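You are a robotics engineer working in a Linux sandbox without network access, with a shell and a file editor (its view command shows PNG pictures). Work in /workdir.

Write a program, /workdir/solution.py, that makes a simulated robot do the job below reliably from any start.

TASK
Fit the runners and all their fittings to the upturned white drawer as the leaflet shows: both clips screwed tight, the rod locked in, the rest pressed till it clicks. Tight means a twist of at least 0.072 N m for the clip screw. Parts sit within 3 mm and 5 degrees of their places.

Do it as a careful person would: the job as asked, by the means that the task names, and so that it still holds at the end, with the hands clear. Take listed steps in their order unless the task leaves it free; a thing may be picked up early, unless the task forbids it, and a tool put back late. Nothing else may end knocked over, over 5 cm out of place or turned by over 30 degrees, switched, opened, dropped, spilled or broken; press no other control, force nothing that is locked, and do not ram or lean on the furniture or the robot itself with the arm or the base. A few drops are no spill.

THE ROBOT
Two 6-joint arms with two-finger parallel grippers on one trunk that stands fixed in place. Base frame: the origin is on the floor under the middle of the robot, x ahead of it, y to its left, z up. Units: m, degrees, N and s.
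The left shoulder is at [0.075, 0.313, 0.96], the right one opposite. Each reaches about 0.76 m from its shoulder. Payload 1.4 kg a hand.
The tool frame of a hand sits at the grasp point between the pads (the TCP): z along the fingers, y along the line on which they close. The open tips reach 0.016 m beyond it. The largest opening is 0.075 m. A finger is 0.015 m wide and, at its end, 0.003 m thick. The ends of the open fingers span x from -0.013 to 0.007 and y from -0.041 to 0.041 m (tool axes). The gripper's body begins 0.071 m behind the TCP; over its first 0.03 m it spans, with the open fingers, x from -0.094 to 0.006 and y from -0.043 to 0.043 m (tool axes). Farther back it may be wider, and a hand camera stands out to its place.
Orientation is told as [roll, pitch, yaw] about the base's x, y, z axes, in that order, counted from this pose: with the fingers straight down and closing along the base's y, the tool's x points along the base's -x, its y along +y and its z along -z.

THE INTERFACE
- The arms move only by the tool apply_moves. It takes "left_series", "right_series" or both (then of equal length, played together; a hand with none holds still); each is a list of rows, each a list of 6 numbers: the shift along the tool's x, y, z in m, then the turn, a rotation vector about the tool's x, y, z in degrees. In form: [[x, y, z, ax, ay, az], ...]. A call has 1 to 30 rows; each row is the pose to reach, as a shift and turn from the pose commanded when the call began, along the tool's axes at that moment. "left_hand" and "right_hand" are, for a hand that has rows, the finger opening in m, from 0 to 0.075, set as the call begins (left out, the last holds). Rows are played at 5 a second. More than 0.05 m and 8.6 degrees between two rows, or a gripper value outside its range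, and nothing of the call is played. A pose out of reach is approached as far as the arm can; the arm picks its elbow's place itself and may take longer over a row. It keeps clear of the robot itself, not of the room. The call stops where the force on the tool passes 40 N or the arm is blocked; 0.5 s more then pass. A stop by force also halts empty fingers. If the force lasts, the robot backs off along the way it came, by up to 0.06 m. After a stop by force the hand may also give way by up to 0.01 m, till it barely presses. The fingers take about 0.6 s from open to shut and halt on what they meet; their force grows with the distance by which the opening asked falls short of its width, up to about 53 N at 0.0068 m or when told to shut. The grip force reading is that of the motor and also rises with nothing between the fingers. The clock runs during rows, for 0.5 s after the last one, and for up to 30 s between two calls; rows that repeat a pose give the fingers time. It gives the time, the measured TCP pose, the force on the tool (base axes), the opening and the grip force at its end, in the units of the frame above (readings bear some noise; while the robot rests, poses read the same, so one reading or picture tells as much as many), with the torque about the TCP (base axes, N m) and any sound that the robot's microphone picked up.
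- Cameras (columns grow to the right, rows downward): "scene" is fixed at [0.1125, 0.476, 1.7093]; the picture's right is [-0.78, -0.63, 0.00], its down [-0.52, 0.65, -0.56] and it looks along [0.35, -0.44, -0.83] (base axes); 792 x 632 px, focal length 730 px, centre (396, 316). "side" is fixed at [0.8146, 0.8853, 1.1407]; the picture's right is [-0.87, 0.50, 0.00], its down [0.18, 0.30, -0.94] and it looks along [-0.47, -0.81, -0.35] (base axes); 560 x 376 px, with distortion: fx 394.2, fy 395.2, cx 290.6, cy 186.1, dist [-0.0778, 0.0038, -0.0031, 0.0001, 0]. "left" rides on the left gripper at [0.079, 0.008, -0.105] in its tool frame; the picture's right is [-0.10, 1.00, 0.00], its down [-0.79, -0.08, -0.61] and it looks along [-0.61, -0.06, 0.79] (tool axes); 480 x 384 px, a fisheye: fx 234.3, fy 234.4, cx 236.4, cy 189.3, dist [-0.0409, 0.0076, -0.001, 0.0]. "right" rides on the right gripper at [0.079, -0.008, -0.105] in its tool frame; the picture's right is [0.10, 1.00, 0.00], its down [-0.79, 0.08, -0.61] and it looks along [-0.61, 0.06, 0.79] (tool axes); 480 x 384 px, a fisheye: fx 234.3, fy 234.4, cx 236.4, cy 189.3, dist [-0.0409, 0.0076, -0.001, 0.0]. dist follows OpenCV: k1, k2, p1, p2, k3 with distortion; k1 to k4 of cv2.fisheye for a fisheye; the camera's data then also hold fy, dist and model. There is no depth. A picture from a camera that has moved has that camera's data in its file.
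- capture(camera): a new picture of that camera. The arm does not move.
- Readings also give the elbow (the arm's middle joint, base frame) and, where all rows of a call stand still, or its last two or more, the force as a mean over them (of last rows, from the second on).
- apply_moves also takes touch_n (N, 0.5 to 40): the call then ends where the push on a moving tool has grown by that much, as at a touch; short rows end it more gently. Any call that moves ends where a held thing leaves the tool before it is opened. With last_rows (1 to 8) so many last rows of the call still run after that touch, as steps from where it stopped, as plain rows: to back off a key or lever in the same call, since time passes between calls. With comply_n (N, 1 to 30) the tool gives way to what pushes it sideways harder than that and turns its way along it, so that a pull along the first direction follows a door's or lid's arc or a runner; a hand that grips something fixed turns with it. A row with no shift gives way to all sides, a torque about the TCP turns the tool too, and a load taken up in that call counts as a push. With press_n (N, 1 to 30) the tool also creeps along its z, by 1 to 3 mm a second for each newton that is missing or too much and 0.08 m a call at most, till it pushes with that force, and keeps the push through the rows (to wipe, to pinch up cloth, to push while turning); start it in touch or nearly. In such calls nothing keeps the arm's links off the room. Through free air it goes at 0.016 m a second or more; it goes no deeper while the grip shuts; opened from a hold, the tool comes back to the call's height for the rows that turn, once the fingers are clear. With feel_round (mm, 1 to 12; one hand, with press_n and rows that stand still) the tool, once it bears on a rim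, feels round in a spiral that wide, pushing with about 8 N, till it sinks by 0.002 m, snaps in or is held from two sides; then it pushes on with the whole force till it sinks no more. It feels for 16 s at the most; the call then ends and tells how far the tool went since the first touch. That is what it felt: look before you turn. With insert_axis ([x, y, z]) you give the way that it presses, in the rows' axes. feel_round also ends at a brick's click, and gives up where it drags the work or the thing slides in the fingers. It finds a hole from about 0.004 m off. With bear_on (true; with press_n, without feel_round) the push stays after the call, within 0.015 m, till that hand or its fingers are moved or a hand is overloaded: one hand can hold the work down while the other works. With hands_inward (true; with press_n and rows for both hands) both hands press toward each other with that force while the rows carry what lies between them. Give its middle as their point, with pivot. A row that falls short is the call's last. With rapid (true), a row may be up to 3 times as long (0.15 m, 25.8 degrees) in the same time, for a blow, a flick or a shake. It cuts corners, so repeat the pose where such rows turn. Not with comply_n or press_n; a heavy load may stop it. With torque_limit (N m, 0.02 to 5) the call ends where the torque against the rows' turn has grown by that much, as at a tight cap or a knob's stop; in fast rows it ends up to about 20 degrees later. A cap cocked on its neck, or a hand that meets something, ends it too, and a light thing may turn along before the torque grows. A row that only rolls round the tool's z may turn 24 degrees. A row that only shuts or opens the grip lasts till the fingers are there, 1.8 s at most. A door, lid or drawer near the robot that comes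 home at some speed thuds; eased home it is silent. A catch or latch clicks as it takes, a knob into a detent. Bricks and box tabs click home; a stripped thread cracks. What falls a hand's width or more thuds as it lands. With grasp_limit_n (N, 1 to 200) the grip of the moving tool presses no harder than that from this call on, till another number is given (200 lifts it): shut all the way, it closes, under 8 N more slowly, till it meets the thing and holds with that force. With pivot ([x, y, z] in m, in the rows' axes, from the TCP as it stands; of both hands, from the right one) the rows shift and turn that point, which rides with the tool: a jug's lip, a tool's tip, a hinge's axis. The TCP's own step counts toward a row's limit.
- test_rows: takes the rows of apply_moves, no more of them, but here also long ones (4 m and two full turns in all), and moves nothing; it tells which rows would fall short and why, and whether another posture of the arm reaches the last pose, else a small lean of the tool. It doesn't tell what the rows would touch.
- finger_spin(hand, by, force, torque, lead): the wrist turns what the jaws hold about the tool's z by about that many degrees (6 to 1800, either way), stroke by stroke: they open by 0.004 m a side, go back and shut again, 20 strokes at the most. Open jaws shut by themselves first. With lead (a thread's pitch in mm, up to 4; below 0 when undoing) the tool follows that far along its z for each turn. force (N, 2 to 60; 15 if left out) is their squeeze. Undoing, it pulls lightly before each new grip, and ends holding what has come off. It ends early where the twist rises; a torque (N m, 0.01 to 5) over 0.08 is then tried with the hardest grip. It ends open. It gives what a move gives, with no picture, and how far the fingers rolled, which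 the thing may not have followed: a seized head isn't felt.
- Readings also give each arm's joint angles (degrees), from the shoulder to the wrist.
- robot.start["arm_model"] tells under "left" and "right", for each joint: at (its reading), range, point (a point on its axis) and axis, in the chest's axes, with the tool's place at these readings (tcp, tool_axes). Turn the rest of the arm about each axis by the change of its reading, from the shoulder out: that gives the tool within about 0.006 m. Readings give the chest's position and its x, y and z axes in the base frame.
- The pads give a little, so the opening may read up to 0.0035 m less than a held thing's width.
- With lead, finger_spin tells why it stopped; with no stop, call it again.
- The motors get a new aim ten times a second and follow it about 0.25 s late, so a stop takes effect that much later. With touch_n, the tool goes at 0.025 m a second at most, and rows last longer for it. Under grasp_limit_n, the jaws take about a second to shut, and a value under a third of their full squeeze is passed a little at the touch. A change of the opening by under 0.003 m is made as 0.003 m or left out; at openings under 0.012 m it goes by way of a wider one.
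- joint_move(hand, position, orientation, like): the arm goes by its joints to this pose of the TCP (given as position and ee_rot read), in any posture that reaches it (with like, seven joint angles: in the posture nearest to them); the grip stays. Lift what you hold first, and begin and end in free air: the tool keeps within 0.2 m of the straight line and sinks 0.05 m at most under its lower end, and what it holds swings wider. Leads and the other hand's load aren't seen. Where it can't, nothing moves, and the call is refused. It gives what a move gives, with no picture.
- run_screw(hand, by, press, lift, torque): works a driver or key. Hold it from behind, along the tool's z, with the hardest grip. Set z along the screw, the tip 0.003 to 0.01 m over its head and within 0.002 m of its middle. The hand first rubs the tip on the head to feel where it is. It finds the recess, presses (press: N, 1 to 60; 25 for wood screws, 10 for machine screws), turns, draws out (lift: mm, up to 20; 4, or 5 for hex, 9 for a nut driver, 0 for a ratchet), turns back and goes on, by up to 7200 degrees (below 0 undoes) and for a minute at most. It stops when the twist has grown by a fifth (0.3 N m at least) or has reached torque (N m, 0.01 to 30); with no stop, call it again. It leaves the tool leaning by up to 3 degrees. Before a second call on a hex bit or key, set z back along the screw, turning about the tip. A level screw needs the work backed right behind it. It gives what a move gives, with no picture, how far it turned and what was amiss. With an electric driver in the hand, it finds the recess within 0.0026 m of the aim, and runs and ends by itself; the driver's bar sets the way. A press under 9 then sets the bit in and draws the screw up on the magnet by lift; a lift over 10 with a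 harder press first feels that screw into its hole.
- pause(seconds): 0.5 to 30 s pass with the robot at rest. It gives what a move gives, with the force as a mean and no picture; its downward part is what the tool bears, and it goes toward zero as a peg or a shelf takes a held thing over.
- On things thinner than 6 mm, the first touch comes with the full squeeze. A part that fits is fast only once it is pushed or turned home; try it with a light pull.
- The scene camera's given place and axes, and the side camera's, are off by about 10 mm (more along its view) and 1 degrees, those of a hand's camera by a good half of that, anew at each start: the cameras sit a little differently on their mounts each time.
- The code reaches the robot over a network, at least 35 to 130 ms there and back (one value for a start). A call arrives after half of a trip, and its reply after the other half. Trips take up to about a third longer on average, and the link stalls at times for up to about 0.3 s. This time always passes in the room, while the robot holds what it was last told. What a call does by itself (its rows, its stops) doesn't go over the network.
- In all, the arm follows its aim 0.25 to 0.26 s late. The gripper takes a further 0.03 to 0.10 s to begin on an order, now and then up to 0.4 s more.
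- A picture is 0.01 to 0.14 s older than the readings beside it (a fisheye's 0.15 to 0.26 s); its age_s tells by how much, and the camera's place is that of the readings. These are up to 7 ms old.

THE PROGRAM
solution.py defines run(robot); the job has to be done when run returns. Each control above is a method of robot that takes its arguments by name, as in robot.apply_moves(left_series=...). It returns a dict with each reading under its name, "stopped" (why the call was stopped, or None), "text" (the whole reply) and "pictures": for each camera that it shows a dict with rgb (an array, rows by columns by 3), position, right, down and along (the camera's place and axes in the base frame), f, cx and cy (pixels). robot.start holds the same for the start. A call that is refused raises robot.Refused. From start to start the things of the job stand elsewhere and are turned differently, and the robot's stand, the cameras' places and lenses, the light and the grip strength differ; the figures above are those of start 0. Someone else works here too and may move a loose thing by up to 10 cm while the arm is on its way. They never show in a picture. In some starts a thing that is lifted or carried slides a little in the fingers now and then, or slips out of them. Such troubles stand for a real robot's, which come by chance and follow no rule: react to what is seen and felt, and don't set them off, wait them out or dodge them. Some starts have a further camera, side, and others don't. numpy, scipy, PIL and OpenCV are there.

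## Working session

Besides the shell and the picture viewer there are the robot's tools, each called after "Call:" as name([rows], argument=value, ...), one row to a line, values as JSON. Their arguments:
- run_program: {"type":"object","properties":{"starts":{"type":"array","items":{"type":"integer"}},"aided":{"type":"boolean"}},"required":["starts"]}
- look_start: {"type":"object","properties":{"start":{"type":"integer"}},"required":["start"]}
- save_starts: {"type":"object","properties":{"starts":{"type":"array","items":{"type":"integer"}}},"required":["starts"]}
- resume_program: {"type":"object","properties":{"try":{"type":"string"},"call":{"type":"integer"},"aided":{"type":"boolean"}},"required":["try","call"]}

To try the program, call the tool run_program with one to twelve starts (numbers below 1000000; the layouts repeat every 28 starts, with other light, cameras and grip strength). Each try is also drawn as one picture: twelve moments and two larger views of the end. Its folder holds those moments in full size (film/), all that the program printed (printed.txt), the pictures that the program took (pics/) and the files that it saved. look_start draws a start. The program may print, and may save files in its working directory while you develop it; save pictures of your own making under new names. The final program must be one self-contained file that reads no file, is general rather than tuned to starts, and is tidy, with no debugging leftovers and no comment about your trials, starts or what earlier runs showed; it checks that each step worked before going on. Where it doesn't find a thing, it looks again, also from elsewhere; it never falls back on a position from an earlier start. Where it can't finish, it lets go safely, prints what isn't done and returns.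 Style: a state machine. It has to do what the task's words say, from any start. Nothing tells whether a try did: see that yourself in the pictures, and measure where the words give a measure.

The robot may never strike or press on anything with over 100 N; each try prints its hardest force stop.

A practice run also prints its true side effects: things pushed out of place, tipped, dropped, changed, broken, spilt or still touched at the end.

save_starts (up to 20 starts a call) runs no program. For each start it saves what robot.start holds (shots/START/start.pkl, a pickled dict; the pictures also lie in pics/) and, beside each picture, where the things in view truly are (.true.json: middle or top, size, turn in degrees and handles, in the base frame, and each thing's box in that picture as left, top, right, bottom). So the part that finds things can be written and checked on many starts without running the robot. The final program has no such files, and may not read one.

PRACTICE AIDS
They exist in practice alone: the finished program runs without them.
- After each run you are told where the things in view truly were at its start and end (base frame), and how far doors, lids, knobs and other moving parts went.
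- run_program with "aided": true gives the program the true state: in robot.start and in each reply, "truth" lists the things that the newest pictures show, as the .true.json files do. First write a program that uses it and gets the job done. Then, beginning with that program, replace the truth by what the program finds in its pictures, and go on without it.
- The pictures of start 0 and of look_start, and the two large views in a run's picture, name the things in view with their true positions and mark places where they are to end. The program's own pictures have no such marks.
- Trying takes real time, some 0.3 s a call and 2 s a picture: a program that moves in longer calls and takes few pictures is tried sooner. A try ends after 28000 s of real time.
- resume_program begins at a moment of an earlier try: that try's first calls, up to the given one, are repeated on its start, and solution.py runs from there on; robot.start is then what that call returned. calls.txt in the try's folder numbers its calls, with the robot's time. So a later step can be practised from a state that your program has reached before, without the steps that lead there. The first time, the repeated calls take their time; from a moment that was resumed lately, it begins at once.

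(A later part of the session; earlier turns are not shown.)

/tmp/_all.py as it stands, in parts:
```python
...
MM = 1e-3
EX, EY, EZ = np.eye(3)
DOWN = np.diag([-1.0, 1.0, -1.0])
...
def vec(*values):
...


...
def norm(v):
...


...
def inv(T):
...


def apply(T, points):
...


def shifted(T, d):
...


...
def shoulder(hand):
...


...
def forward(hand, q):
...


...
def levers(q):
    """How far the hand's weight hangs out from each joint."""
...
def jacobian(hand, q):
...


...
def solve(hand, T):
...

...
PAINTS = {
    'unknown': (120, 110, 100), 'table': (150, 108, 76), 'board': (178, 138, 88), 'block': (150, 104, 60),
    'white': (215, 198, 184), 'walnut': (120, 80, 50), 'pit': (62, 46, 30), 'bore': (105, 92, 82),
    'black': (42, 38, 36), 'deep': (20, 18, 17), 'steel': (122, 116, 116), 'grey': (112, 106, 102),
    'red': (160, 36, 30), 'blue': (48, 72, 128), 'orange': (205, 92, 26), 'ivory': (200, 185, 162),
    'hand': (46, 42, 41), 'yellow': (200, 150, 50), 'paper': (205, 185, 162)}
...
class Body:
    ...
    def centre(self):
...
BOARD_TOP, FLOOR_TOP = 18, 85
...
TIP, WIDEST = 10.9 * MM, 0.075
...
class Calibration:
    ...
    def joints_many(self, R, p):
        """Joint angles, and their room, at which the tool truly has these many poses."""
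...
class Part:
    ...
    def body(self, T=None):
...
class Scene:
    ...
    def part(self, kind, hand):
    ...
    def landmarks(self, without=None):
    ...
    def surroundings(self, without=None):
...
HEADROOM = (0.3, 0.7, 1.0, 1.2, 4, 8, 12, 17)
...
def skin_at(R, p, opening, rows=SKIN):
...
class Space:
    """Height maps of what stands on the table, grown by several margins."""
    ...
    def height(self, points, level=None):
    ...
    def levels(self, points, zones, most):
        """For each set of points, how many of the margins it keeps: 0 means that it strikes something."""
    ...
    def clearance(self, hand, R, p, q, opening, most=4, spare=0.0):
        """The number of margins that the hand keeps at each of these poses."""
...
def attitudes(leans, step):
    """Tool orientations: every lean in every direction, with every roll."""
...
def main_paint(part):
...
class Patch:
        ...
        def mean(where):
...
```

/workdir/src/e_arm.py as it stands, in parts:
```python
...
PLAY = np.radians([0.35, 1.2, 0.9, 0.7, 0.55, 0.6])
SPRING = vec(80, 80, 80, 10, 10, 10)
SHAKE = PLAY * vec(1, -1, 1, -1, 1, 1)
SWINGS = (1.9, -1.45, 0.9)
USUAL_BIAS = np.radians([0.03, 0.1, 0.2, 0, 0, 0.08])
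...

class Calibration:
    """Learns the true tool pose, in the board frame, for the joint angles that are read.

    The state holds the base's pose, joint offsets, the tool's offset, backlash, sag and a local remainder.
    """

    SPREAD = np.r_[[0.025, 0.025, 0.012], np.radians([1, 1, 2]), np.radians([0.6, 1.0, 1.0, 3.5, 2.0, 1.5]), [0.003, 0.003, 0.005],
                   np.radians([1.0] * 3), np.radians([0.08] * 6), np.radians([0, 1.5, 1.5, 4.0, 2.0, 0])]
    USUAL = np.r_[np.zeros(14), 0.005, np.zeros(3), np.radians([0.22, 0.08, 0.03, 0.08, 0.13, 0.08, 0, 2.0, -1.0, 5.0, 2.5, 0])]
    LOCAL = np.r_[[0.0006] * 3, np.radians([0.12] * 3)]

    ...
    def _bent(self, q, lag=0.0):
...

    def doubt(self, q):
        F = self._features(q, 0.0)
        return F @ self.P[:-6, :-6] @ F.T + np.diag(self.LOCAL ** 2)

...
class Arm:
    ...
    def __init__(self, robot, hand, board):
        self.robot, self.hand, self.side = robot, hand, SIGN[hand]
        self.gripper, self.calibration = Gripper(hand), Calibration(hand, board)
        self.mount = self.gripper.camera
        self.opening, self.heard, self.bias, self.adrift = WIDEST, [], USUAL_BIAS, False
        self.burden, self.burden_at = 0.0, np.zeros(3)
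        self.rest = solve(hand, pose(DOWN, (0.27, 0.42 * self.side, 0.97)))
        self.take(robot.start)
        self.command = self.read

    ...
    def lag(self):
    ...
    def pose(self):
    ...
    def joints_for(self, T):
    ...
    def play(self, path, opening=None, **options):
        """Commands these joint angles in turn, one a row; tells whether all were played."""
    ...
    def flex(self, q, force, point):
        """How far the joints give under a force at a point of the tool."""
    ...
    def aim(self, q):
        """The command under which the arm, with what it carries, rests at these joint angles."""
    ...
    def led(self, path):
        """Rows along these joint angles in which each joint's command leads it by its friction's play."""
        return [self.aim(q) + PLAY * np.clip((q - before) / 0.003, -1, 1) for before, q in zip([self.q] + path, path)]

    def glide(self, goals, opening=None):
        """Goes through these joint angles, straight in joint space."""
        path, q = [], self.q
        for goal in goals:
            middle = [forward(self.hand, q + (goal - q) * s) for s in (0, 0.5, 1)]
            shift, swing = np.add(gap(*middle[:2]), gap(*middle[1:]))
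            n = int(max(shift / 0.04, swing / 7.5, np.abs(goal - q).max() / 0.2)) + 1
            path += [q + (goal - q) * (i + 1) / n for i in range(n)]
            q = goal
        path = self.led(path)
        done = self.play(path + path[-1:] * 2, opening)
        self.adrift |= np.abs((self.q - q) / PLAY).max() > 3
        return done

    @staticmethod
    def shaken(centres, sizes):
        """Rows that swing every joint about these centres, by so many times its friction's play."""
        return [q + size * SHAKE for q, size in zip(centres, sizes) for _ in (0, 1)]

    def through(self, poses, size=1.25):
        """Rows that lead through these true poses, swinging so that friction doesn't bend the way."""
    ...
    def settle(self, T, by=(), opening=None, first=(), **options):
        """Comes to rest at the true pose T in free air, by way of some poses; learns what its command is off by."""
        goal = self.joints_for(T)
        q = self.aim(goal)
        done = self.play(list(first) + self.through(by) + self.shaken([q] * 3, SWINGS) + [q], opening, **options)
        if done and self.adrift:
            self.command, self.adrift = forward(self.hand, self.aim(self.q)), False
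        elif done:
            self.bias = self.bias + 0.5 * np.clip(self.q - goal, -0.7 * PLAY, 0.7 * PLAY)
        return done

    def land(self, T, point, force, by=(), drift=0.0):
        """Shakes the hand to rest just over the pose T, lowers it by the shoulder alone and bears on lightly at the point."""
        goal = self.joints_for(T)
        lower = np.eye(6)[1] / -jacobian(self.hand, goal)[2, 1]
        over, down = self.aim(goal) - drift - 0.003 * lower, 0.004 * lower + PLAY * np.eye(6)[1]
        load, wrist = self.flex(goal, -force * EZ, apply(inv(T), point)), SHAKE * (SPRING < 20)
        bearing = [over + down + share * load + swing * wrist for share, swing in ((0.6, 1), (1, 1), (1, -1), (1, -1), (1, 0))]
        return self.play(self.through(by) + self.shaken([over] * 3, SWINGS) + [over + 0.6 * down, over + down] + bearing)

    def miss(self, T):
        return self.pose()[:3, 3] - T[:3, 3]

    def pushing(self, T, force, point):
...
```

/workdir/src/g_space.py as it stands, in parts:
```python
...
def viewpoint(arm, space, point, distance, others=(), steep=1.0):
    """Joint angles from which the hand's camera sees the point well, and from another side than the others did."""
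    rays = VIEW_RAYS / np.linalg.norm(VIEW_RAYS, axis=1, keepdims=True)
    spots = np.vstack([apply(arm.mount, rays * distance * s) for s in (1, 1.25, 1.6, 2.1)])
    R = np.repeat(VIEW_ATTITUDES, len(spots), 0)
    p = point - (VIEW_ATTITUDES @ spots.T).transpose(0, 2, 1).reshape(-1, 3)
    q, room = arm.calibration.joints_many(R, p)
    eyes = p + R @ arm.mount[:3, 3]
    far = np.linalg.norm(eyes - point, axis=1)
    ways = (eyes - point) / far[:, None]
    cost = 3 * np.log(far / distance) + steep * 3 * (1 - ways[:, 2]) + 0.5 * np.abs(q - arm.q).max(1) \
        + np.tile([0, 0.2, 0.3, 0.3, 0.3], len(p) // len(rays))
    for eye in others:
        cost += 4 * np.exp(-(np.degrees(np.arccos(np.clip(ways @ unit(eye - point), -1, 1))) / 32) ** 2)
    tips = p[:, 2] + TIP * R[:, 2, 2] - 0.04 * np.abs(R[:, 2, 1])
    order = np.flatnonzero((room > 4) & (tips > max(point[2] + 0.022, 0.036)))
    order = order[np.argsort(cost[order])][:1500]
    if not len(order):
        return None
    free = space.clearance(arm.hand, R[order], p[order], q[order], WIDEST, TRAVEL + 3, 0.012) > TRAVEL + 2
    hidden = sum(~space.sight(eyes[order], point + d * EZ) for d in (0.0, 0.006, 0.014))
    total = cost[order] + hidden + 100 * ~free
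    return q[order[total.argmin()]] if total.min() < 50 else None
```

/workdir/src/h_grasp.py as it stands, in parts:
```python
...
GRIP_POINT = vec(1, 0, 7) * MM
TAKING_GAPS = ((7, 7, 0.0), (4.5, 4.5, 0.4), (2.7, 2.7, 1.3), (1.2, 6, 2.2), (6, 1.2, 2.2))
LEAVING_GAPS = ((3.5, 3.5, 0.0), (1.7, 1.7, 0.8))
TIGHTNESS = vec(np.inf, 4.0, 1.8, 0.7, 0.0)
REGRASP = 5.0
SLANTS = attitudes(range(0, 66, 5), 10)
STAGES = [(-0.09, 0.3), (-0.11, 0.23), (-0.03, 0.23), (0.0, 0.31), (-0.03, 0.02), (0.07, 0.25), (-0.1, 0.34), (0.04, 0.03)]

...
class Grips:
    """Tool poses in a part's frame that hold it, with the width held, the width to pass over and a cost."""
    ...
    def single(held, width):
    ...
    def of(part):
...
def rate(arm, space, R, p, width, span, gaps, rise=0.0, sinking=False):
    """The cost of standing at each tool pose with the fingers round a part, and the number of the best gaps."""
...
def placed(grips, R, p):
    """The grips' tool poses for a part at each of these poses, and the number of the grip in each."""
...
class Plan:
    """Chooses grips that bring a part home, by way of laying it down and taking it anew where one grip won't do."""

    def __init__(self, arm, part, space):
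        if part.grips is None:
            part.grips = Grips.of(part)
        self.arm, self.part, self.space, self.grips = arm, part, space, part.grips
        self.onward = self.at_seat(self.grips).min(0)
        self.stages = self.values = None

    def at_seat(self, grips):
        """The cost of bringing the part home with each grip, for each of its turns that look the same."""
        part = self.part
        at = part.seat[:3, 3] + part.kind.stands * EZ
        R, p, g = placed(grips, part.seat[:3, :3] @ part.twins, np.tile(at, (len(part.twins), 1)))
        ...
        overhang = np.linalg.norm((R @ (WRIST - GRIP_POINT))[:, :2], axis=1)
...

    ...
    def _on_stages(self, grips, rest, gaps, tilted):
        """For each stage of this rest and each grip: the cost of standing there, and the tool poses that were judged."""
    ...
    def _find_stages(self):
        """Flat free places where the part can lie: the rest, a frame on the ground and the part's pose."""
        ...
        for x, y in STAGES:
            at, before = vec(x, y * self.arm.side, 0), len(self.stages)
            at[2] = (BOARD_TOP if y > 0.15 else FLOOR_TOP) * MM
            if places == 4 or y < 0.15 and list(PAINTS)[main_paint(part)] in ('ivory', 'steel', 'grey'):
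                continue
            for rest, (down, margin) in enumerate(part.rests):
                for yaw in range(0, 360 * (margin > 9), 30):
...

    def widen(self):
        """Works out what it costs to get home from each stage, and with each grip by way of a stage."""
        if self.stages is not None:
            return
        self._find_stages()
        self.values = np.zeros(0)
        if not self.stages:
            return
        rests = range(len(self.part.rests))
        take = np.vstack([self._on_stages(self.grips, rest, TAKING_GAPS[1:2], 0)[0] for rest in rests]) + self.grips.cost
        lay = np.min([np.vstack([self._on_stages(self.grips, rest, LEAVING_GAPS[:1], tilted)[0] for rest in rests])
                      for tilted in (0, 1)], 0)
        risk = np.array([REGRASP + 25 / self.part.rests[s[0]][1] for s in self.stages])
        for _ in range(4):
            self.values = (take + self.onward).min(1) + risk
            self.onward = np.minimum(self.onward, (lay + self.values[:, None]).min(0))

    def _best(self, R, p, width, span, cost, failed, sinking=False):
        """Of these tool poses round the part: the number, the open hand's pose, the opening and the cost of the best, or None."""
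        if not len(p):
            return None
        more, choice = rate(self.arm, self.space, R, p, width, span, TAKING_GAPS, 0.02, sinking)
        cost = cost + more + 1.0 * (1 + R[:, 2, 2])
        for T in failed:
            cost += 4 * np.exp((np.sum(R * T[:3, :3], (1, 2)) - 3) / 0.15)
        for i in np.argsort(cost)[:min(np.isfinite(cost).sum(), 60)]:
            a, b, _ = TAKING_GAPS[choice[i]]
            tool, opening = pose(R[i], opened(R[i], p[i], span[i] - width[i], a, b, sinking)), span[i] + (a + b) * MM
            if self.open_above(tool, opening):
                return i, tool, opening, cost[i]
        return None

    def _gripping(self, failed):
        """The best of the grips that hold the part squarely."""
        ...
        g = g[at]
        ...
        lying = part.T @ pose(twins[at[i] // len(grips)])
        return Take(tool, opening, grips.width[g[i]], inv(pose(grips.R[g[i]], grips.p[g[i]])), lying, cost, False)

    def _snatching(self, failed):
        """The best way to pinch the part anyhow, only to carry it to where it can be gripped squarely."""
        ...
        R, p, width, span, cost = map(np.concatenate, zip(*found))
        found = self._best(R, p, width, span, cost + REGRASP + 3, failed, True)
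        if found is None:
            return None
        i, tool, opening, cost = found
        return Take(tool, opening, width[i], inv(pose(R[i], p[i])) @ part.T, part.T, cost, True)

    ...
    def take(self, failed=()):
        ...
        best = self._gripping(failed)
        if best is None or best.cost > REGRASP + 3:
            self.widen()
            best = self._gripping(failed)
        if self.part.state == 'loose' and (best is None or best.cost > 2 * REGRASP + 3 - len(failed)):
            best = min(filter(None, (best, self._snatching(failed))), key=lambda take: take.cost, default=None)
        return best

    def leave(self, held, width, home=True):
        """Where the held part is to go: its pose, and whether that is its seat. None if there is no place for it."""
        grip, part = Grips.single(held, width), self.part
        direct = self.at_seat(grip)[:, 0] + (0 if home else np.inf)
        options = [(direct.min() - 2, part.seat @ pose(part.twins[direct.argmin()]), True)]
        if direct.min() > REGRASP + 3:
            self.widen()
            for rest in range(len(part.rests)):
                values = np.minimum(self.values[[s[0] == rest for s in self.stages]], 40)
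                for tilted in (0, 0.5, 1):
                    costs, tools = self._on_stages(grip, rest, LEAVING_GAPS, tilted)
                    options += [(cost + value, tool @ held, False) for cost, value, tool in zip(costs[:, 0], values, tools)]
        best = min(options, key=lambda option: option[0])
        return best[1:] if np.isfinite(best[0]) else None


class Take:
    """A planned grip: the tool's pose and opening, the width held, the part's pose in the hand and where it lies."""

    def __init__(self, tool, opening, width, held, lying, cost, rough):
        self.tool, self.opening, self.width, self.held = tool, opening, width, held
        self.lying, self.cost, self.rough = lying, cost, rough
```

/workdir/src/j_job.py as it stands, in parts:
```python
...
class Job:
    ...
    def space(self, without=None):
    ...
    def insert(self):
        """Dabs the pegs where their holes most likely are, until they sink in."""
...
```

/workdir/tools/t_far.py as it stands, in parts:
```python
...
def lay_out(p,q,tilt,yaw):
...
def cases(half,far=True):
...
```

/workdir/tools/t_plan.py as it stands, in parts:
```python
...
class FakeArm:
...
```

```bash
cd /workdir && cat > tools/t_tip.py <<'E'
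"""Counts attitudes at which closed fingertips get beside a hard part."""
import sys;sys.path.insert(0,'/workdir/tools');from t_far import *
A=attitudes(range(0,76,5),10);print(len(A))
hard={(0,'buffer'),(0,'bearing'),(8,'lock'),(18,'buffer'),(3,'clip'),(7,'bearing'),(13,'damper'),(21,'buffer'),(2,'buffer'),(1,'buffer'),(1,'lever'),(24,'damper'),(22,'bearing'),(3,'damper')}
for half in (0,1):
 for far in (True,False):
  for s,arm,p,q,t in cases(half,far):
    if (s,p.kind.name) not in hard or q[0]<170: continue
    sp=lay_out(p,q,t['tilt'],90);c=apply(p.T,p.balance);P=apply(p.T,p.hull);out=[]
    for hand in (arm.hand,'left' if arm.hand=='right' else 'right'):
      a=FakeArm(hand,inv(arm.calibration.base))
      for y in (P[:,1].min()-0.01,P[:,1].max()+0.01):
        n=0
        for dx,z in ((0,0.002),(0.003,0.005),(-0.002,0.008)):
            tip=vec(c[0]+dx,y,z);pp=tip-A@vec(0.0015,0,TIP)+EZ*(0.005*np.abs(A[:,2,:1])+0.003*np.abs(A[:,2,1:2]))
            qq,room=a.calibration.joints_many(A,pp);at=np.flatnonzero(room>1)
            n=max(n,(sp.clearance(hand,A[at],pp[at],qq[at],0.0)>1).sum() if len(at) else 0)
        out.append(n)
    print(s,p.name,(c*1e3).round(),f"top {P[:,2].max()*1e3:.0f} D{norm((arm.calibration.base[:3,3]+shoulder(arm.hand)-c)[:2])*1e3:.0f}",*out,flush=True)
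E
export OMP_NUM_THREADS=1; python tools/t_tip.py
```

```text
11628
0 left buffer [184. 353.   8.] top 16 D636 1 0 0 0
0 left bearing [191.  95.  11.] top 22 D652 0 1 0 0
0 right buffer [ 184. -333.    8.] top 16 D627 0 1 0 0
8 left lock [188. 259.   8.] top 14 D683 0 0 0 0
18 left buffer [184. 394.   8.] top 16 D640 1 0 0 0
24 right damper [ 189. -235.    8.] top 16 D640 86 28 0 0
2 right buffer [184. -90.   8.] top 16 D609 3 0 0 0
22 left bearing [191.  66.  11.] top 22 D612 10 60 26 7
1 left lever [189. 199.   7.] top 14 D653 6 33 0 0
1 right lever [ 189. -305.    7.] top 14 D636 58 72 0 0
1 right buffer [ 184. -147.    8.] top 16 D633 0 0 0 0
3 left clip [201. 162.  10.] top 21 D692 0 59 0 0
3 right damper [ 189. -381.    8.] top 16 D662 64 34 0 0
7 left bearing [191. 182.  11.] top 22 D708 0 0 0 0
13 left damper [185.  81.   8.] top 16 D689 0 0 0 0
21 left buffer [184. 198.   8.] top 16 D697 0 0 0 0
```

```bash
cd /workdir
python - <<'E'
import re
p='/workdir/src/e_arm.py';s=open(p).read()
s=s.replace('''SHAKE = PLAY * vec(1, -1, 1, -1, 1, 1)
SWINGS''','''SHAKE = vec(1, -1, 1, -1, 1, 1)
SHOULDER, WRIST_JOINTS = np.eye(6)[1], vec(0, 0, 0, 1, 1, 1)
SWINGS''')
s=s.replace('''

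class Calibration:''','''

def play_at(q):
    """How far each joint's command leads it before friction lets it move; the shoulder's play grows with its load."""
    return PLAY * (1 + SHOULDER * max(2.4 * levers(q[None])[0, 1] - 0.75, -0.1))


class Calibration:''',1)
s=s.replace('''    def doubt(self, q):''','''    def excess(self, q, lag, goal):
        """How far the joints truly stand from where they would at the readings goal."""
        return (self._bent(q[None], lag) - self._bent(goal[None]))[0]

    def doubt(self, q):''')
s=s.replace('''        self.rest = solve(hand, pose(DOWN, (0.27, 0.42 * self.side, 0.97)))
''','''        self.rest, self.shunned = solve(hand, pose(DOWN, (0.28, 0.41 * self.side, 1.06))), []
''')
s=s.replace("self.aim(q) + PLAY * np.clip((q - before)","self.aim(q) + play_at(q) * np.clip((q - before)")
s=s.replace("self.adrift |= np.abs((self.q - q) / PLAY).max() > 3","self.adrift |= np.abs((self.q - q) / play_at(q)).max() > 3")
s=s.replace('''    def shaken(centres, sizes):
        """Rows that swing every joint about these centres, by so many times its friction's play."""
        return [q + size * SHAKE for q, size in zip(centres, sizes) for _ in (0, 1)]''','''    def shaken(centres, sizes, joints=1):
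        """Rows that swing the joints about these centres, by so many times their friction's play."""
        return [q + size * joints * SHAKE * play_at(q) for q, size in zip(centres, sizes) for _ in (0, 1)]''')
s=s.replace("self.bias + 0.5 * np.clip(self.q - goal","self.bias + 0.2 * np.clip(self.q - goal")
a=s.index("    def land(self");b=s.index("    def miss(self")
s=s[:a]+'''    def trimming(self, goal, point, free):
        """What the free joints must add to the goal to bring the tool's point there while the others stay where they stuck,
        and by how much the point misses if the shoulder alone moves."""
        J, excess = jacobian(self.hand, goal), self.calibration.excess(self.q, self.lag(), goal)
        J[:3] += np.cross(J[3:].T, forward(self.hand, goal)[:3, :3] @ point).T
        J *= vec(1, 1, 0.3 + 0.7 * free[1], 0.02, 0.02, 0.05)[:, None]
        miss = J @ excess
        return np.linalg.lstsq(J * free, -J @ (excess * (1 - free)), rcond=1e-6)[0], norm(miss - J[:, 1] * miss[2] / J[2, 1])

    def trim(self, T):
        """Brings the fingertips to where they are at the pose T by the wrist alone."""
        goal = self.joints_for(T)
        q = np.where(WRIST_JOINTS, self.aim(goal) + self.trimming(goal, TIP * EZ, WRIST_JOINTS)[0], solve(self.hand, self.command))
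        return self.play(self.shaken([q] * 3, SWINGS, WRIST_JOINTS) + [q])

    def land(self, T, point, force, by=()):
        """Shakes the hand to rest just over the pose T, lowers it by the shoulder alone and bears on lightly at the point."""
        goal, point = self.joints_for(T), apply(inv(T), point)
        lower = SHOULDER / -jacobian(self.hand, goal)[2, 1]
        over, down = self.aim(goal) - 0.0035 * lower, 0.0045 * lower + SHOULDER * play_at(goal)
        if not self.play(self.through(by) + self.shaken([over] * 3, SWINGS) + [over]):
            return False
        change, miss = self.trimming(goal, point, WRIST_JOINTS + SHOULDER)
        rows, down = [], down + change * SHOULDER
        if miss > 0.0006:
            over = over + change * WRIST_JOINTS
            rows = self.shaken([over] * 3, SWINGS, WRIST_JOINTS)
        load, wrist = self.flex(goal, -force * EZ, point), WRIST_JOINTS * SHAKE * PLAY
        bearing = [over + down + share * load + swing * wrist for share, swing in ((0.6, 1), (1, 1), (1, -1), (1, -1), (1, 0))]
        return self.play(rows + [over + 0.6 * down, over + down] + bearing)

'''+s[b:]
s=s.replace('''        return self.pose()[:3, 3] - T[:3, 3]
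''','''        return apply(self.pose(), TIP * EZ) - apply(T, TIP * EZ)
''')
open(p,'w').write(s)

p='/workdir/src/g_space.py';s=open(p).read()
s=s.replace('''    tips = p[:, 2] + TIP''','''    for shunned in arm.shunned:
        cost += 8 * np.exp(-((q - shunned) ** 2).sum(1) / 0.3)
    tips = p[:, 2] + TIP''')
open(p,'w').write(s)
E
grep -n "PLAY\|SHAKE" src/j_job.py src/g_space.py src/f_scene.py; sed -n 1,75p src/c_vision.py | grep -n "def \|\"\"\""; sed -n 70,108p src/b_shapes.py
```

```text
src/j_job.py:409:                drift += 0.55 * np.clip(arm.q - arm.joints_for(swing @ self.at(offset[2], aside)), -PLAY, PLAY)
5:    """A picture with its lens and the camera's pose T; own holds the bodies that ride with the camera."""
7:    def __init__(self, picture):
20:    def slopes(self, sigma):
26:    def _bent(self, a):
30:    def _distort(self, u):
37:    def project(self, points):
46:    def rays(self, pixels):
62:    def inside(self, pixels, margin=3):
69:    def riders(self):
72:    def sample(self, image, pixels, how=cv2.INTER_LINEAR):
class Shape:
    """Convex solids with points spread along their edges."""

    def __init__(self, solids, spacing):
        self.solids = [Solid(paint, V * MM) for paint, V in solids]
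        self.V = np.vstack([s.V for s in self.solids])
        self.centre = (self.V.min(0) + self.V.max(0)) / 2
        self.radius = np.linalg.norm(self.V - self.centre, axis=1).max()
        rows, first = [], 0
        for k, s in enumerate(self.solids):
            for a, b, f, g in s.edges:
                length = norm(s.V[a] - s.V[b])
                if length < 4 * MARK * MM or (s.flat and max(s.N[f][2], s.N[g][2]) < 0.9):
                    continue
                n = max(1, round(length / (spacing * MM * (0.5 if s.flat else 1))))
                rows += [[k, first + a, first + b, (i + 0.5) / n, *s.N[f], *s.N[g]] for i in range(n)]
            first += len(s.V)
        rows = np.array(rows)
        self.owner, self.a, self.b = rows[:, :3].astype(int).T
        self.t, self.n1, self.n2 = rows[:, 3:4], rows[:, 4:7], rows[:, 7:10]
        self.points = self.V[self.a] * (1 - self.t) + self.V[self.b] * self.t
        along = self.V[self.b] - self.V[self.a]
        self.tangents = along / np.linalg.norm(along, axis=1, keepdims=True)
        self.crease = (self.n1 * self.n2).sum(1) < math.cos(math.radians(40))


class Body:
    """A shape at a pose."""

    def __init__(self, shape, T, name=''):
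        self.shape, self.T, self.name = shape, T, name

    def moved(self, M):
        return Body(self.shape, M @ self.T, self.name)

    def centre(self):
        return apply(self.T, self.shape.centre)
```

```bash
cd /workdir && python - <<'E'
p='/workdir/src/e_arm.py';s=open(p).read()
s=s.replace('''        return [q + size * joints * SHAKE * play_at(q) for q, size in zip(centres, sizes) for _ in (0, 1)]''','''        return [q + joints * SHAKE * np.sign(size) * (play + (abs(size) - 1) * PLAY ** 2 / play)
                for q, size, play in zip(centres, sizes, map(play_at, centres)) for _ in (0, 1)]''')
open(p,'w').write(s)

p='/workdir/src/h_grasp.py';s=open(p).read()
s=s.replace('''STAGES = [(-0.09, 0.3), (-0.11, 0.23), (-0.03, 0.23), (0.0, 0.31), (-0.03, 0.02), (0.07, 0.25), (-0.1, 0.34), (0.04, 0.03)]''',
'''STAGES = [(-0.09, 0.3), (-0.11, 0.23), (-0.03, 0.23), (0.0, 0.31), (-0.03, 0.02), (0.07, 0.25), (-0.1, 0.34), (0.04, 0.03), (-0.04, 0.495)]''')
s=s.replace('''    def __init__(self, arm, part, space):
        if part.grips is None:
            part.grips = Grips.of(part)
        self.arm, self.part, self.space, self.grips = arm, part, space, part.grips
''','''    def __init__(self, arm, part, space, owner=None):
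        """With owner, the plan of the hand on the part's side, that hand goes on from where this one lays the part down."""
        if part.grips is None:
            part.grips = Grips.of(part)
        self.arm, self.part, self.space, self.grips, self.owner = arm, part, space, part.grips, owner
''')
s=s.replace('''            at, before = vec(x, y * self.arm.side, 0), len(self.stages)
            at[2] = (BOARD_TOP if y > 0.15 else FLOOR_TOP) * MM
            if places == 4 or y < 0.15 and list(PAINTS)[main_paint(part)] in ('ivory', 'steel', 'grey'):
                continue
''','''            at, before = vec(x, y * part.side, np.interp(y, (0.1, 0.15, 0.43, 0.44), (FLOOR_TOP, BOARD_TOP, BOARD_TOP, 0)) * MM), len(self.stages)
            if places == 4 or y < 0.15 and list(PAINTS)[main_paint(part)] in ('ivory', 'steel', 'grey'):
                continue
''')
a=s.index("    def widen(self)");b=s.index("    def _best(self")
s=s[:a]+'''    def widen(self):
        """Works out what it costs to get home from each stage, and with each grip by way of a stage."""
        if self.stages is not None:
            return
        if self.owner:
            self.owner.widen()
            self.stages, self.values = self.owner.stages, self.owner.values
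        else:
            self._find_stages()
            self.values = np.zeros(0)
        if not self.stages:
            return
        rests = range(len(self.part.rests))
        lay = np.min([np.vstack([self._on_stages(self.grips, rest, LEAVING_GAPS[:1], tilted)[0] for rest in rests])
                      for tilted in (0, 1)], 0)
        if self.owner:
            self.onward = np.minimum(self.onward, (lay + self.values[:, None]).min(0))
            return
        take = np.vstack([self._on_stages(self.grips, rest, TAKING_GAPS[1:2], 0)[0] for rest in rests]) + self.grips.cost
        risk = np.array([REGRASP + 25 / self.part.rests[s[0]][1] for s in self.stages])
        for _ in range(4):
            self.values = (take + self.onward).min(1) + risk
            self.onward = np.minimum(self.onward, (lay + self.values[:, None]).min(0))

    def _as_it_lies(self):
        """What it costs to get home from a stage on which the part lies as it does now."""
        part = self.part
        rest = np.argmax([(part.twins @ down @ part.T[2, :3] * -1).max() + (margin > 9) for down, margin in part.rests])
        return min([value for value, stage in zip(self.values, self.stages) if stage[0] == rest] + [30])

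'''+s[b:]
s=s.replace('''        return Take(tool, opening, grips.width[g[i]], inv(pose(grips.R[g[i]], grips.p[g[i]])), lying, cost, False)''',
'''        held = inv(pose(grips.R[g[i]], grips.p[g[i]]))
        return Take(self, tool, opening, grips.width[g[i]], held, lying, cost - self.onward[g[i]], cost, False)''')
s=s.replace('''        found = self._best(R, p, width, span, cost + REGRASP + 3, failed, True)
        if found is None:
            return None
        i, tool, opening, cost = found
        return Take(tool, opening, width[i], inv(pose(R[i], p[i])) @ part.T, part.T, cost, True)''','''        found = self._best(R, p, width, span, cost + 2.5, failed, True)
        if found is None:
            return None
        i, tool, opening, cost = found
        return Take(self, tool, opening, width[i], inv(pose(R[i], p[i])) @ part.T, part.T, cost, cost + self._as_it_lies() + 1.5, True)''')
s=s.replace('''        if best is None or best.cost > REGRASP + 3:
            self.widen()
            best = self._gripping(failed)
        if self.part.state == 'loose' and (best is None or best.cost > 2 * REGRASP + 3 - len(failed)):
            best = min(filter(None, (best, self._snatching(failed))), key=lambda take: take.cost, default=None)
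        return best
''','''        if best is None or best.cost > REGRASP + 3:
            self.widen()
            best = self._gripping(failed)
        if self.part.state == 'loose' and (best is None or best.cost > REGRASP + 3 and best.strain > 2.5):
            best = cheapest([best, self._snatching(failed)])
        return best

    def take_for(self, use, failed=()):
        """The best way to take a long part for a use that tells its cost for the part's pose in the hand, or None."""
        grips = self.grips
        R, p, g = placed(grips, self.part.T[None, :3, :3], self.part.T[None, :3, 3])
        cost = rate(self.arm, self.space, R, p, grips.width, grips.span, TAKING_GAPS, 0.02)[0] + grips.cost
        self.onward, tried = np.full(len(grips), np.inf), set()
        for i in np.argsort(cost)[:np.sum(cost < 6)]:
            family = (round(R[i, 0, 2] * 3), round(R[i, 0, 0]), round((grips.p[i] + grips.R[i] @ GRIP_POINT)[0] / 0.026))
            if family not in tried and len(tried) < 24:
                tried.add(family)
                self.onward[i] = use(inv(pose(grips.R[i], grips.p[i])))
        return self._gripping(failed)
''')
s=s.replace('''        best = min(options, key=lambda option: option[0])
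        return best[1:] if np.isfinite(best[0]) else None
''','''        best = min(options, key=lambda option: option[0])
        return best[1:] if np.isfinite(best[0]) else (self._anyhow(held, width), False)

    def _anyhow(self, held, width):
        """The pose in which the part comes nearest to a stage, however it then falls."""
        turns, corners = SLANTS[SLANTS[:, 2, 2] < -0.7][::3], apply(held, self.part.hull)
        lowest = (turns[:, 2] @ corners.T).min(1)
        bottom = np.minimum(lowest, skin_at(turns, 0 * turns[:, 0], width + 0.007)[..., 2].min(1) - 0.0015)
        offsets = -(turns @ corners.mean(0)) * vec(1, 1, 0) - np.outer(bottom, EZ)
        places = [vec(x, y * self.arm.side, 0) for x, y in STAGES]
        p = np.vstack([offsets + place + self.space.height(place, 7) * EZ - HEADROOM[7] * MM * EZ for place in places])
        R, widths = np.tile(turns, (len(places), 1, 1)), np.full(len(p), width)
        cost = np.minimum(rate(self.arm, self.space, R, p, widths, widths, LEAVING_GAPS, 0.02)[0], 50)
        drop = p[:, 2] + np.tile(lowest, len(places)) - np.repeat([self.space.height(place) for place in places], len(turns))
        best = np.argmin(cost + drop / 0.002 + R[:, 2, 2])
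        return pose(R[best], p[best]) @ held
''')
s=s.replace('''        """Where the held part is to go: its pose, and whether that is its seat. None if there is no place for it."""
        grip, part = Grips.single(held, width), self.part
        direct = self.at_seat(grip)[:, 0] + (0 if home else np.inf)''','''        """Where the held part is to go: its pose, and whether that is its seat."""
        grip, part = Grips.single(held, width), self.part
        direct = np.min([self.at_seat(grip, lift)[:, 0] + lift / 0.001 for lift in (0, 0.0015)], 0) + (0 if home else np.inf)''')
s=s.replace('''        self.onward = self.at_seat(self.grips).min(0)
''','''        self.onward = np.mean([self.at_seat(self.grips, lift).min(0) for lift in (0, -0.0006)], 0)
''')
s=s.replace('''    def at_seat(self, grips):''','''    def at_seat(self, grips, lift):''')
s=s.replace('''part.seat[:3, 3] + part.kind.stands * EZ''','''part.seat[:3, 3] + (part.kind.stands + lift) * EZ''')
a=s.index("class Take:")
s=s[:a]+'''class Take:
    """A planned grip: the tool's pose and opening, the width held, the part's pose in the hand and where it lies,
    the cost of the grip alone (strain) and with all that follows, and whether it is a mere pinch."""

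    def __init__(self, plan, tool, opening, width, held, lying, strain, cost, rough):
        self.plan, self.tool, self.opening, self.width, self.held = plan, tool, opening, width, held
        self.lying, self.strain, self.cost, self.rough = lying, strain, cost, rough


def cheapest(takes):
    return min(filter(None, takes), key=lambda take: take.cost, default=None)


# ---------------------------------------------------------------- raking a part into reach

RAKE_ATTITUDES = attitudes(range(30, 121, 10), 10)


class Stroke:
    """A push that brings a part from beyond the board nearer: along the board's far edge, or round its corner."""

    def __init__(self, part):
        self.part, self.corners, self.middle = part, apply(part.T, part.hull), apply(part.T, part.balance)
        side = np.sign(self.middle[1])
        self.along_edge = (self.corners[:, 1] * side).min() < 0.434 or abs(self.middle[1]) < 0.452
        self.way = side * EY if self.along_edge else -EX
        self.back = (self.corners @ self.way).min()
        self.length = (0.455 if self.along_edge else -0.1) - self.back

    def meets(self, other):
        """Whether the part would run into the other."""
        ahead = other.body().centre() - self.middle
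        return 0 < ahead @ self.way < self.length + 0.05 and abs(np.cross(self.way, ahead)[2]) < 0.7 * (self.part.shape.radius + other.shape.radius) + 0.01

    def plan(self, arm, rake, held, space, crowded):
        """The cost, and the tool's poses, of pushing with the lower end of the held rake; crowded is the space with the part."""
        points, top, across = apply(held, rake.shape.points[::2]), self.corners[:, 2].max(), np.cross(EZ, self.way)
        R = RAKE_ATTITUDES[np.abs(RAKE_ATTITUDES[:, 2] @ held[:3, 0]) > 0.6]
        ends = points[np.abs(rake.shape.points[::2, 0]) > 0.085].astype(np.float32)
        ahead, aside, up = ((R.transpose(0, 2, 1) @ axis).astype(np.float32) @ ends.T for axis in (self.way, across, EZ))
        bottom = up.min(1) - 0.0015
        up -= bottom[:, None]
        foot = up < np.clip(0.6 * top, 0.006, 0.011)
        a, b, front = -np.where(foot, -aside, -9).max(1), np.where(foot, aside, -9).max(1), np.where(foot, ahead, -9).max(1)
        halves = [np.where(foot & (sign * (aside - (a + b)[:, None] / 2) > (b - a)[:, None] / 4), ahead, -9).max(1) for sign in (1, -1)]
        shape = 6 * ((halves[0] - halves[1]) / (b - a)) ** 2 + (np.where(up < top, ahead, -9).max(1) - front) / 0.003
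        best, steps = (np.inf, []), np.arange(0, self.length + 0.024, 0.015)
        for offset in np.arange(-0.015, 0.0151, 0.003):
            cost = shape + 3 * np.exp((abs(offset) - (b - a) / 2) / 0.005)
            p = np.outer(self.back - 0.009 - front, self.way) + np.outer(self.middle @ across + offset - (a + b) / 2, across) - np.outer(bottom, EZ)
            at, worst, done = np.flatnonzero(cost < min(best[0], 10)), np.full(len(R), 4), np.zeros(len(R), int)
            for shift, room in [(h * EZ, crowded) for h in (0, 0.02, 0.04)] + [(s * self.way, space) for s in steps]:
                q, slack = arm.calibration.joints_many(R[at], p[at] + shift) if len(at) else (None, at)
                at, q = (at[slack > 4], q[slack > 4]) if (slack > 4).any() else (at[:0], None)
                if len(at):
                    level = np.minimum(room.clearance(arm.hand, R[at], p[at] + shift, q, 0.03, 6, 0.008) // 6 * 4,
                                       room.levels(points @ R[at].transpose(0, 2, 1) + (p[at] + shift)[:, None], 0, 4))
                    at, level = at[level > 0], level[level > 0]
                    worst[at], done[at] = np.minimum(worst[at], level), done[at] + (room is space)
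            cost = np.where(done >= min(5, len(steps)), cost + 0.5 * TIGHTNESS[worst] + 6 * (1 - done / len(steps)), np.inf)
            i = cost.argmin()
            if cost[i] < best[0]:
                best = cost[i], [pose(R[i], p[i] + s * self.way) for s in np.arange(0, steps[done[i] - 1] + 0.001, 0.0075)]
        return best
'''
open(p,'w').write(s)
E
cat > tools/t_rake.py <<'E'
"""Plans rake strokes for the hard far parts."""
import sys;sys.path.insert(0,'/workdir/tools');from t_far import *
hard={(0,'buffer'),(0,'bearing'),(8,'lock'),(18,'buffer'),(3,'clip'),(7,'bearing'),(13,'damper'),(21,'buffer'),(2,'buffer'),(1,'buffer'),(3,'damper')}
half=int(sys.argv[1]);kind=sys.argv[2] if len(sys.argv)>2 else 'runner'
for far in (True,False):
  for s,arm,p,q,t in cases(half,far):
    if (s,p.kind.name) not in hard or q[0]<170 or kind=='rod' and p.hand=='right': continue
    for o in scene.parts:
        if o.kind.name not in('clip','screw','lever','wheel') and kind=='runner': o.state,o.T='slot',o.slot
    lay_out(p,q,t['tilt'],90);rake=scene.part(kind,p.hand);out=[];t0=time.time()
    for n in range(3):
        crowded=Space(ground,scene.landmarks(rake)+scene.surroundings(rake)[1:]);p.state='lost';sp=Space(ground,scene.landmarks(rake)+scene.surroundings(rake)[1:]);p.state='loose'
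        st=Stroke(p);k=Plan(arm,rake,crowded).take_for(lambda held:st.plan(arm,rake,held,sp,crowded)[0])
        if k is None: out.append('NONE');break
        c,poses=st.plan(arm,rake,k.held,sp,crowded);L=norm((poses[-1]-poses[0])[:3,3]);ax=(poses[0]@k.held)[:3,0]
        out.append(f"[{k.strain:.1f}+{c:.1f} take {att(k.tool)} x{inv(k.held)[0,3]*1e3:.0f} {att(poses[0])} ax{(ax*-np.sign(ax[2])).round(1)} {L*1e3:.0f}/{st.length*1e3:.0f}]")
        p.T=shifted(p.T,st.way*(L-0.009))
        if not st.along_edge: break
    print(s,p.name,q[:2].round(),*out,f'{time.time()-t0:.0f}s',flush=True)
E
export OMP_NUM_THREADS=1; (timeout 500 python tools/t_rake.py 0 > v/r0.txt 2>&1 &); timeout 500 python tools/t_rake.py 1 > v/r1.txt 2>&1; sleep 10; cat v/r0.txt v/r1.txt
```

```text
0 left buffer [188. 348.] [-0.1+1.3 take lean0f cz0.0 x1 lean70c cz0.0 ax[-0.3 -0.  -0.9] 135/117] [-0.1+0.1 take lean0f cz0.0 x1 lean80c cz-0.2 ax[-0.1 -0.2 -1. ] 105/92] 8s
0 left bearing [198.  95.] [0.6+0.5 take lean20c cz0.0 x76 lean90c cz-0.0 ax[-0.3  0.2 -0.9] 390/374] [-0.1+0.1 take lean0f cz0.0 x1 lean80c cz-0.2 ax[-0.1 -0.2 -1. ] 120/104] 8s
0 right buffer [ 193. -338.] [-0.0+1.3 take lean10c cz0.0 x25 lean80c cz0.0 ax[-0.3 -0.  -0.9] 150/128] [-0.0+0.1 take lean10c cz0.0 x25 lean90c cz0.2 ax[-0.1  0.2 -1. ] 105/92] 8s
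8 left lock [192. 259.] [0.4+0.9 take lean20c cz0.0 x50 lean90c cz-0.2 ax[-0.3 -0.2 -0.9] 225/210] [-0.0+0.2 take lean20c cz0.0 x24 lean100c cz-0.0 ax[-0.2  0.  -1. ] 120/99] 6s
18 left buffer [189. 389.] [-0.1+1.3 take lean0f cz0.0 x1 lean70c cz0.0 ax[-0.3 -0.  -0.9] 90/77] [-0.1+0.1 take lean0f cz0.0 x1 lean90c cz-0.0 ax[-0. -0. -1.] 105/92] 7s
1 right buffer [ 187. -152.] [0.2+1.4 take lean10c cz0.0 x51 lean90c cz-0.2 ax[-0.  -0.2 -1. ] 330/314] [-0.1+0.1 take lean0f cz0.0 x1 lean80c cz0.2 ax[-0.1  0.2 -1. ] 105/92] 8s
3 left clip [181. 160.] [-0.0+0.1 take lean20c cz0.0 x24 lean90c cz-0.0 ax[-0.2  0.3 -0.9] 345/321] [-0.1+0.1 take lean10c cz0.0 x-0 lean90c cz0.2 ax[-0.   0.2 -1. ] 150/129] 8s
3 right damper [ 189. -389.] [-0.1+0.5 take lean0f cz0.0 x1 lean70c cz0.0 ax[-0.3 -0.  -0.9] 120/103] [-0.1+0.5 take lean0f cz0.0 x1 lean90c cz-0.5 ax[-0.  -0.5 -0.9] 120/98] 7s
7 left bearing [195. 182.] [1.2+0.3 take lean20c cz0.0 x50 lean90c cz-0.0 ax[-0.3  0.1 -0.9] 300/287] [-0.1+0.2 take lean20c cz0.0 x-1 lean90c cz0.0 ax[-0.3 -0.  -0.9] 120/104] 5s
13 left damper [189.  73.] [0.2+1.5 take lean20c cz0.0 x50 lean100c cz-0.2 ax[-0.3 -0.  -1. ] 435/418] [-0.1+0.1 take lean0f cz0.0 x-25 lean80c cz0.2 ax[-0.1  0.2 -1. ] 120/98] 7s
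21 left buffer [186. 193.] [1.2+1.3 take lean20c cz0.0 x50 lean90c cz0.0 ax[-0.3 -0.  -0.9] 285/272] [-0.1+0.2 take lean20c cz0.0 x-1 lean90c cz-0.0 ax[-0.3  0.1 -0.9] 105/92] 6s
```

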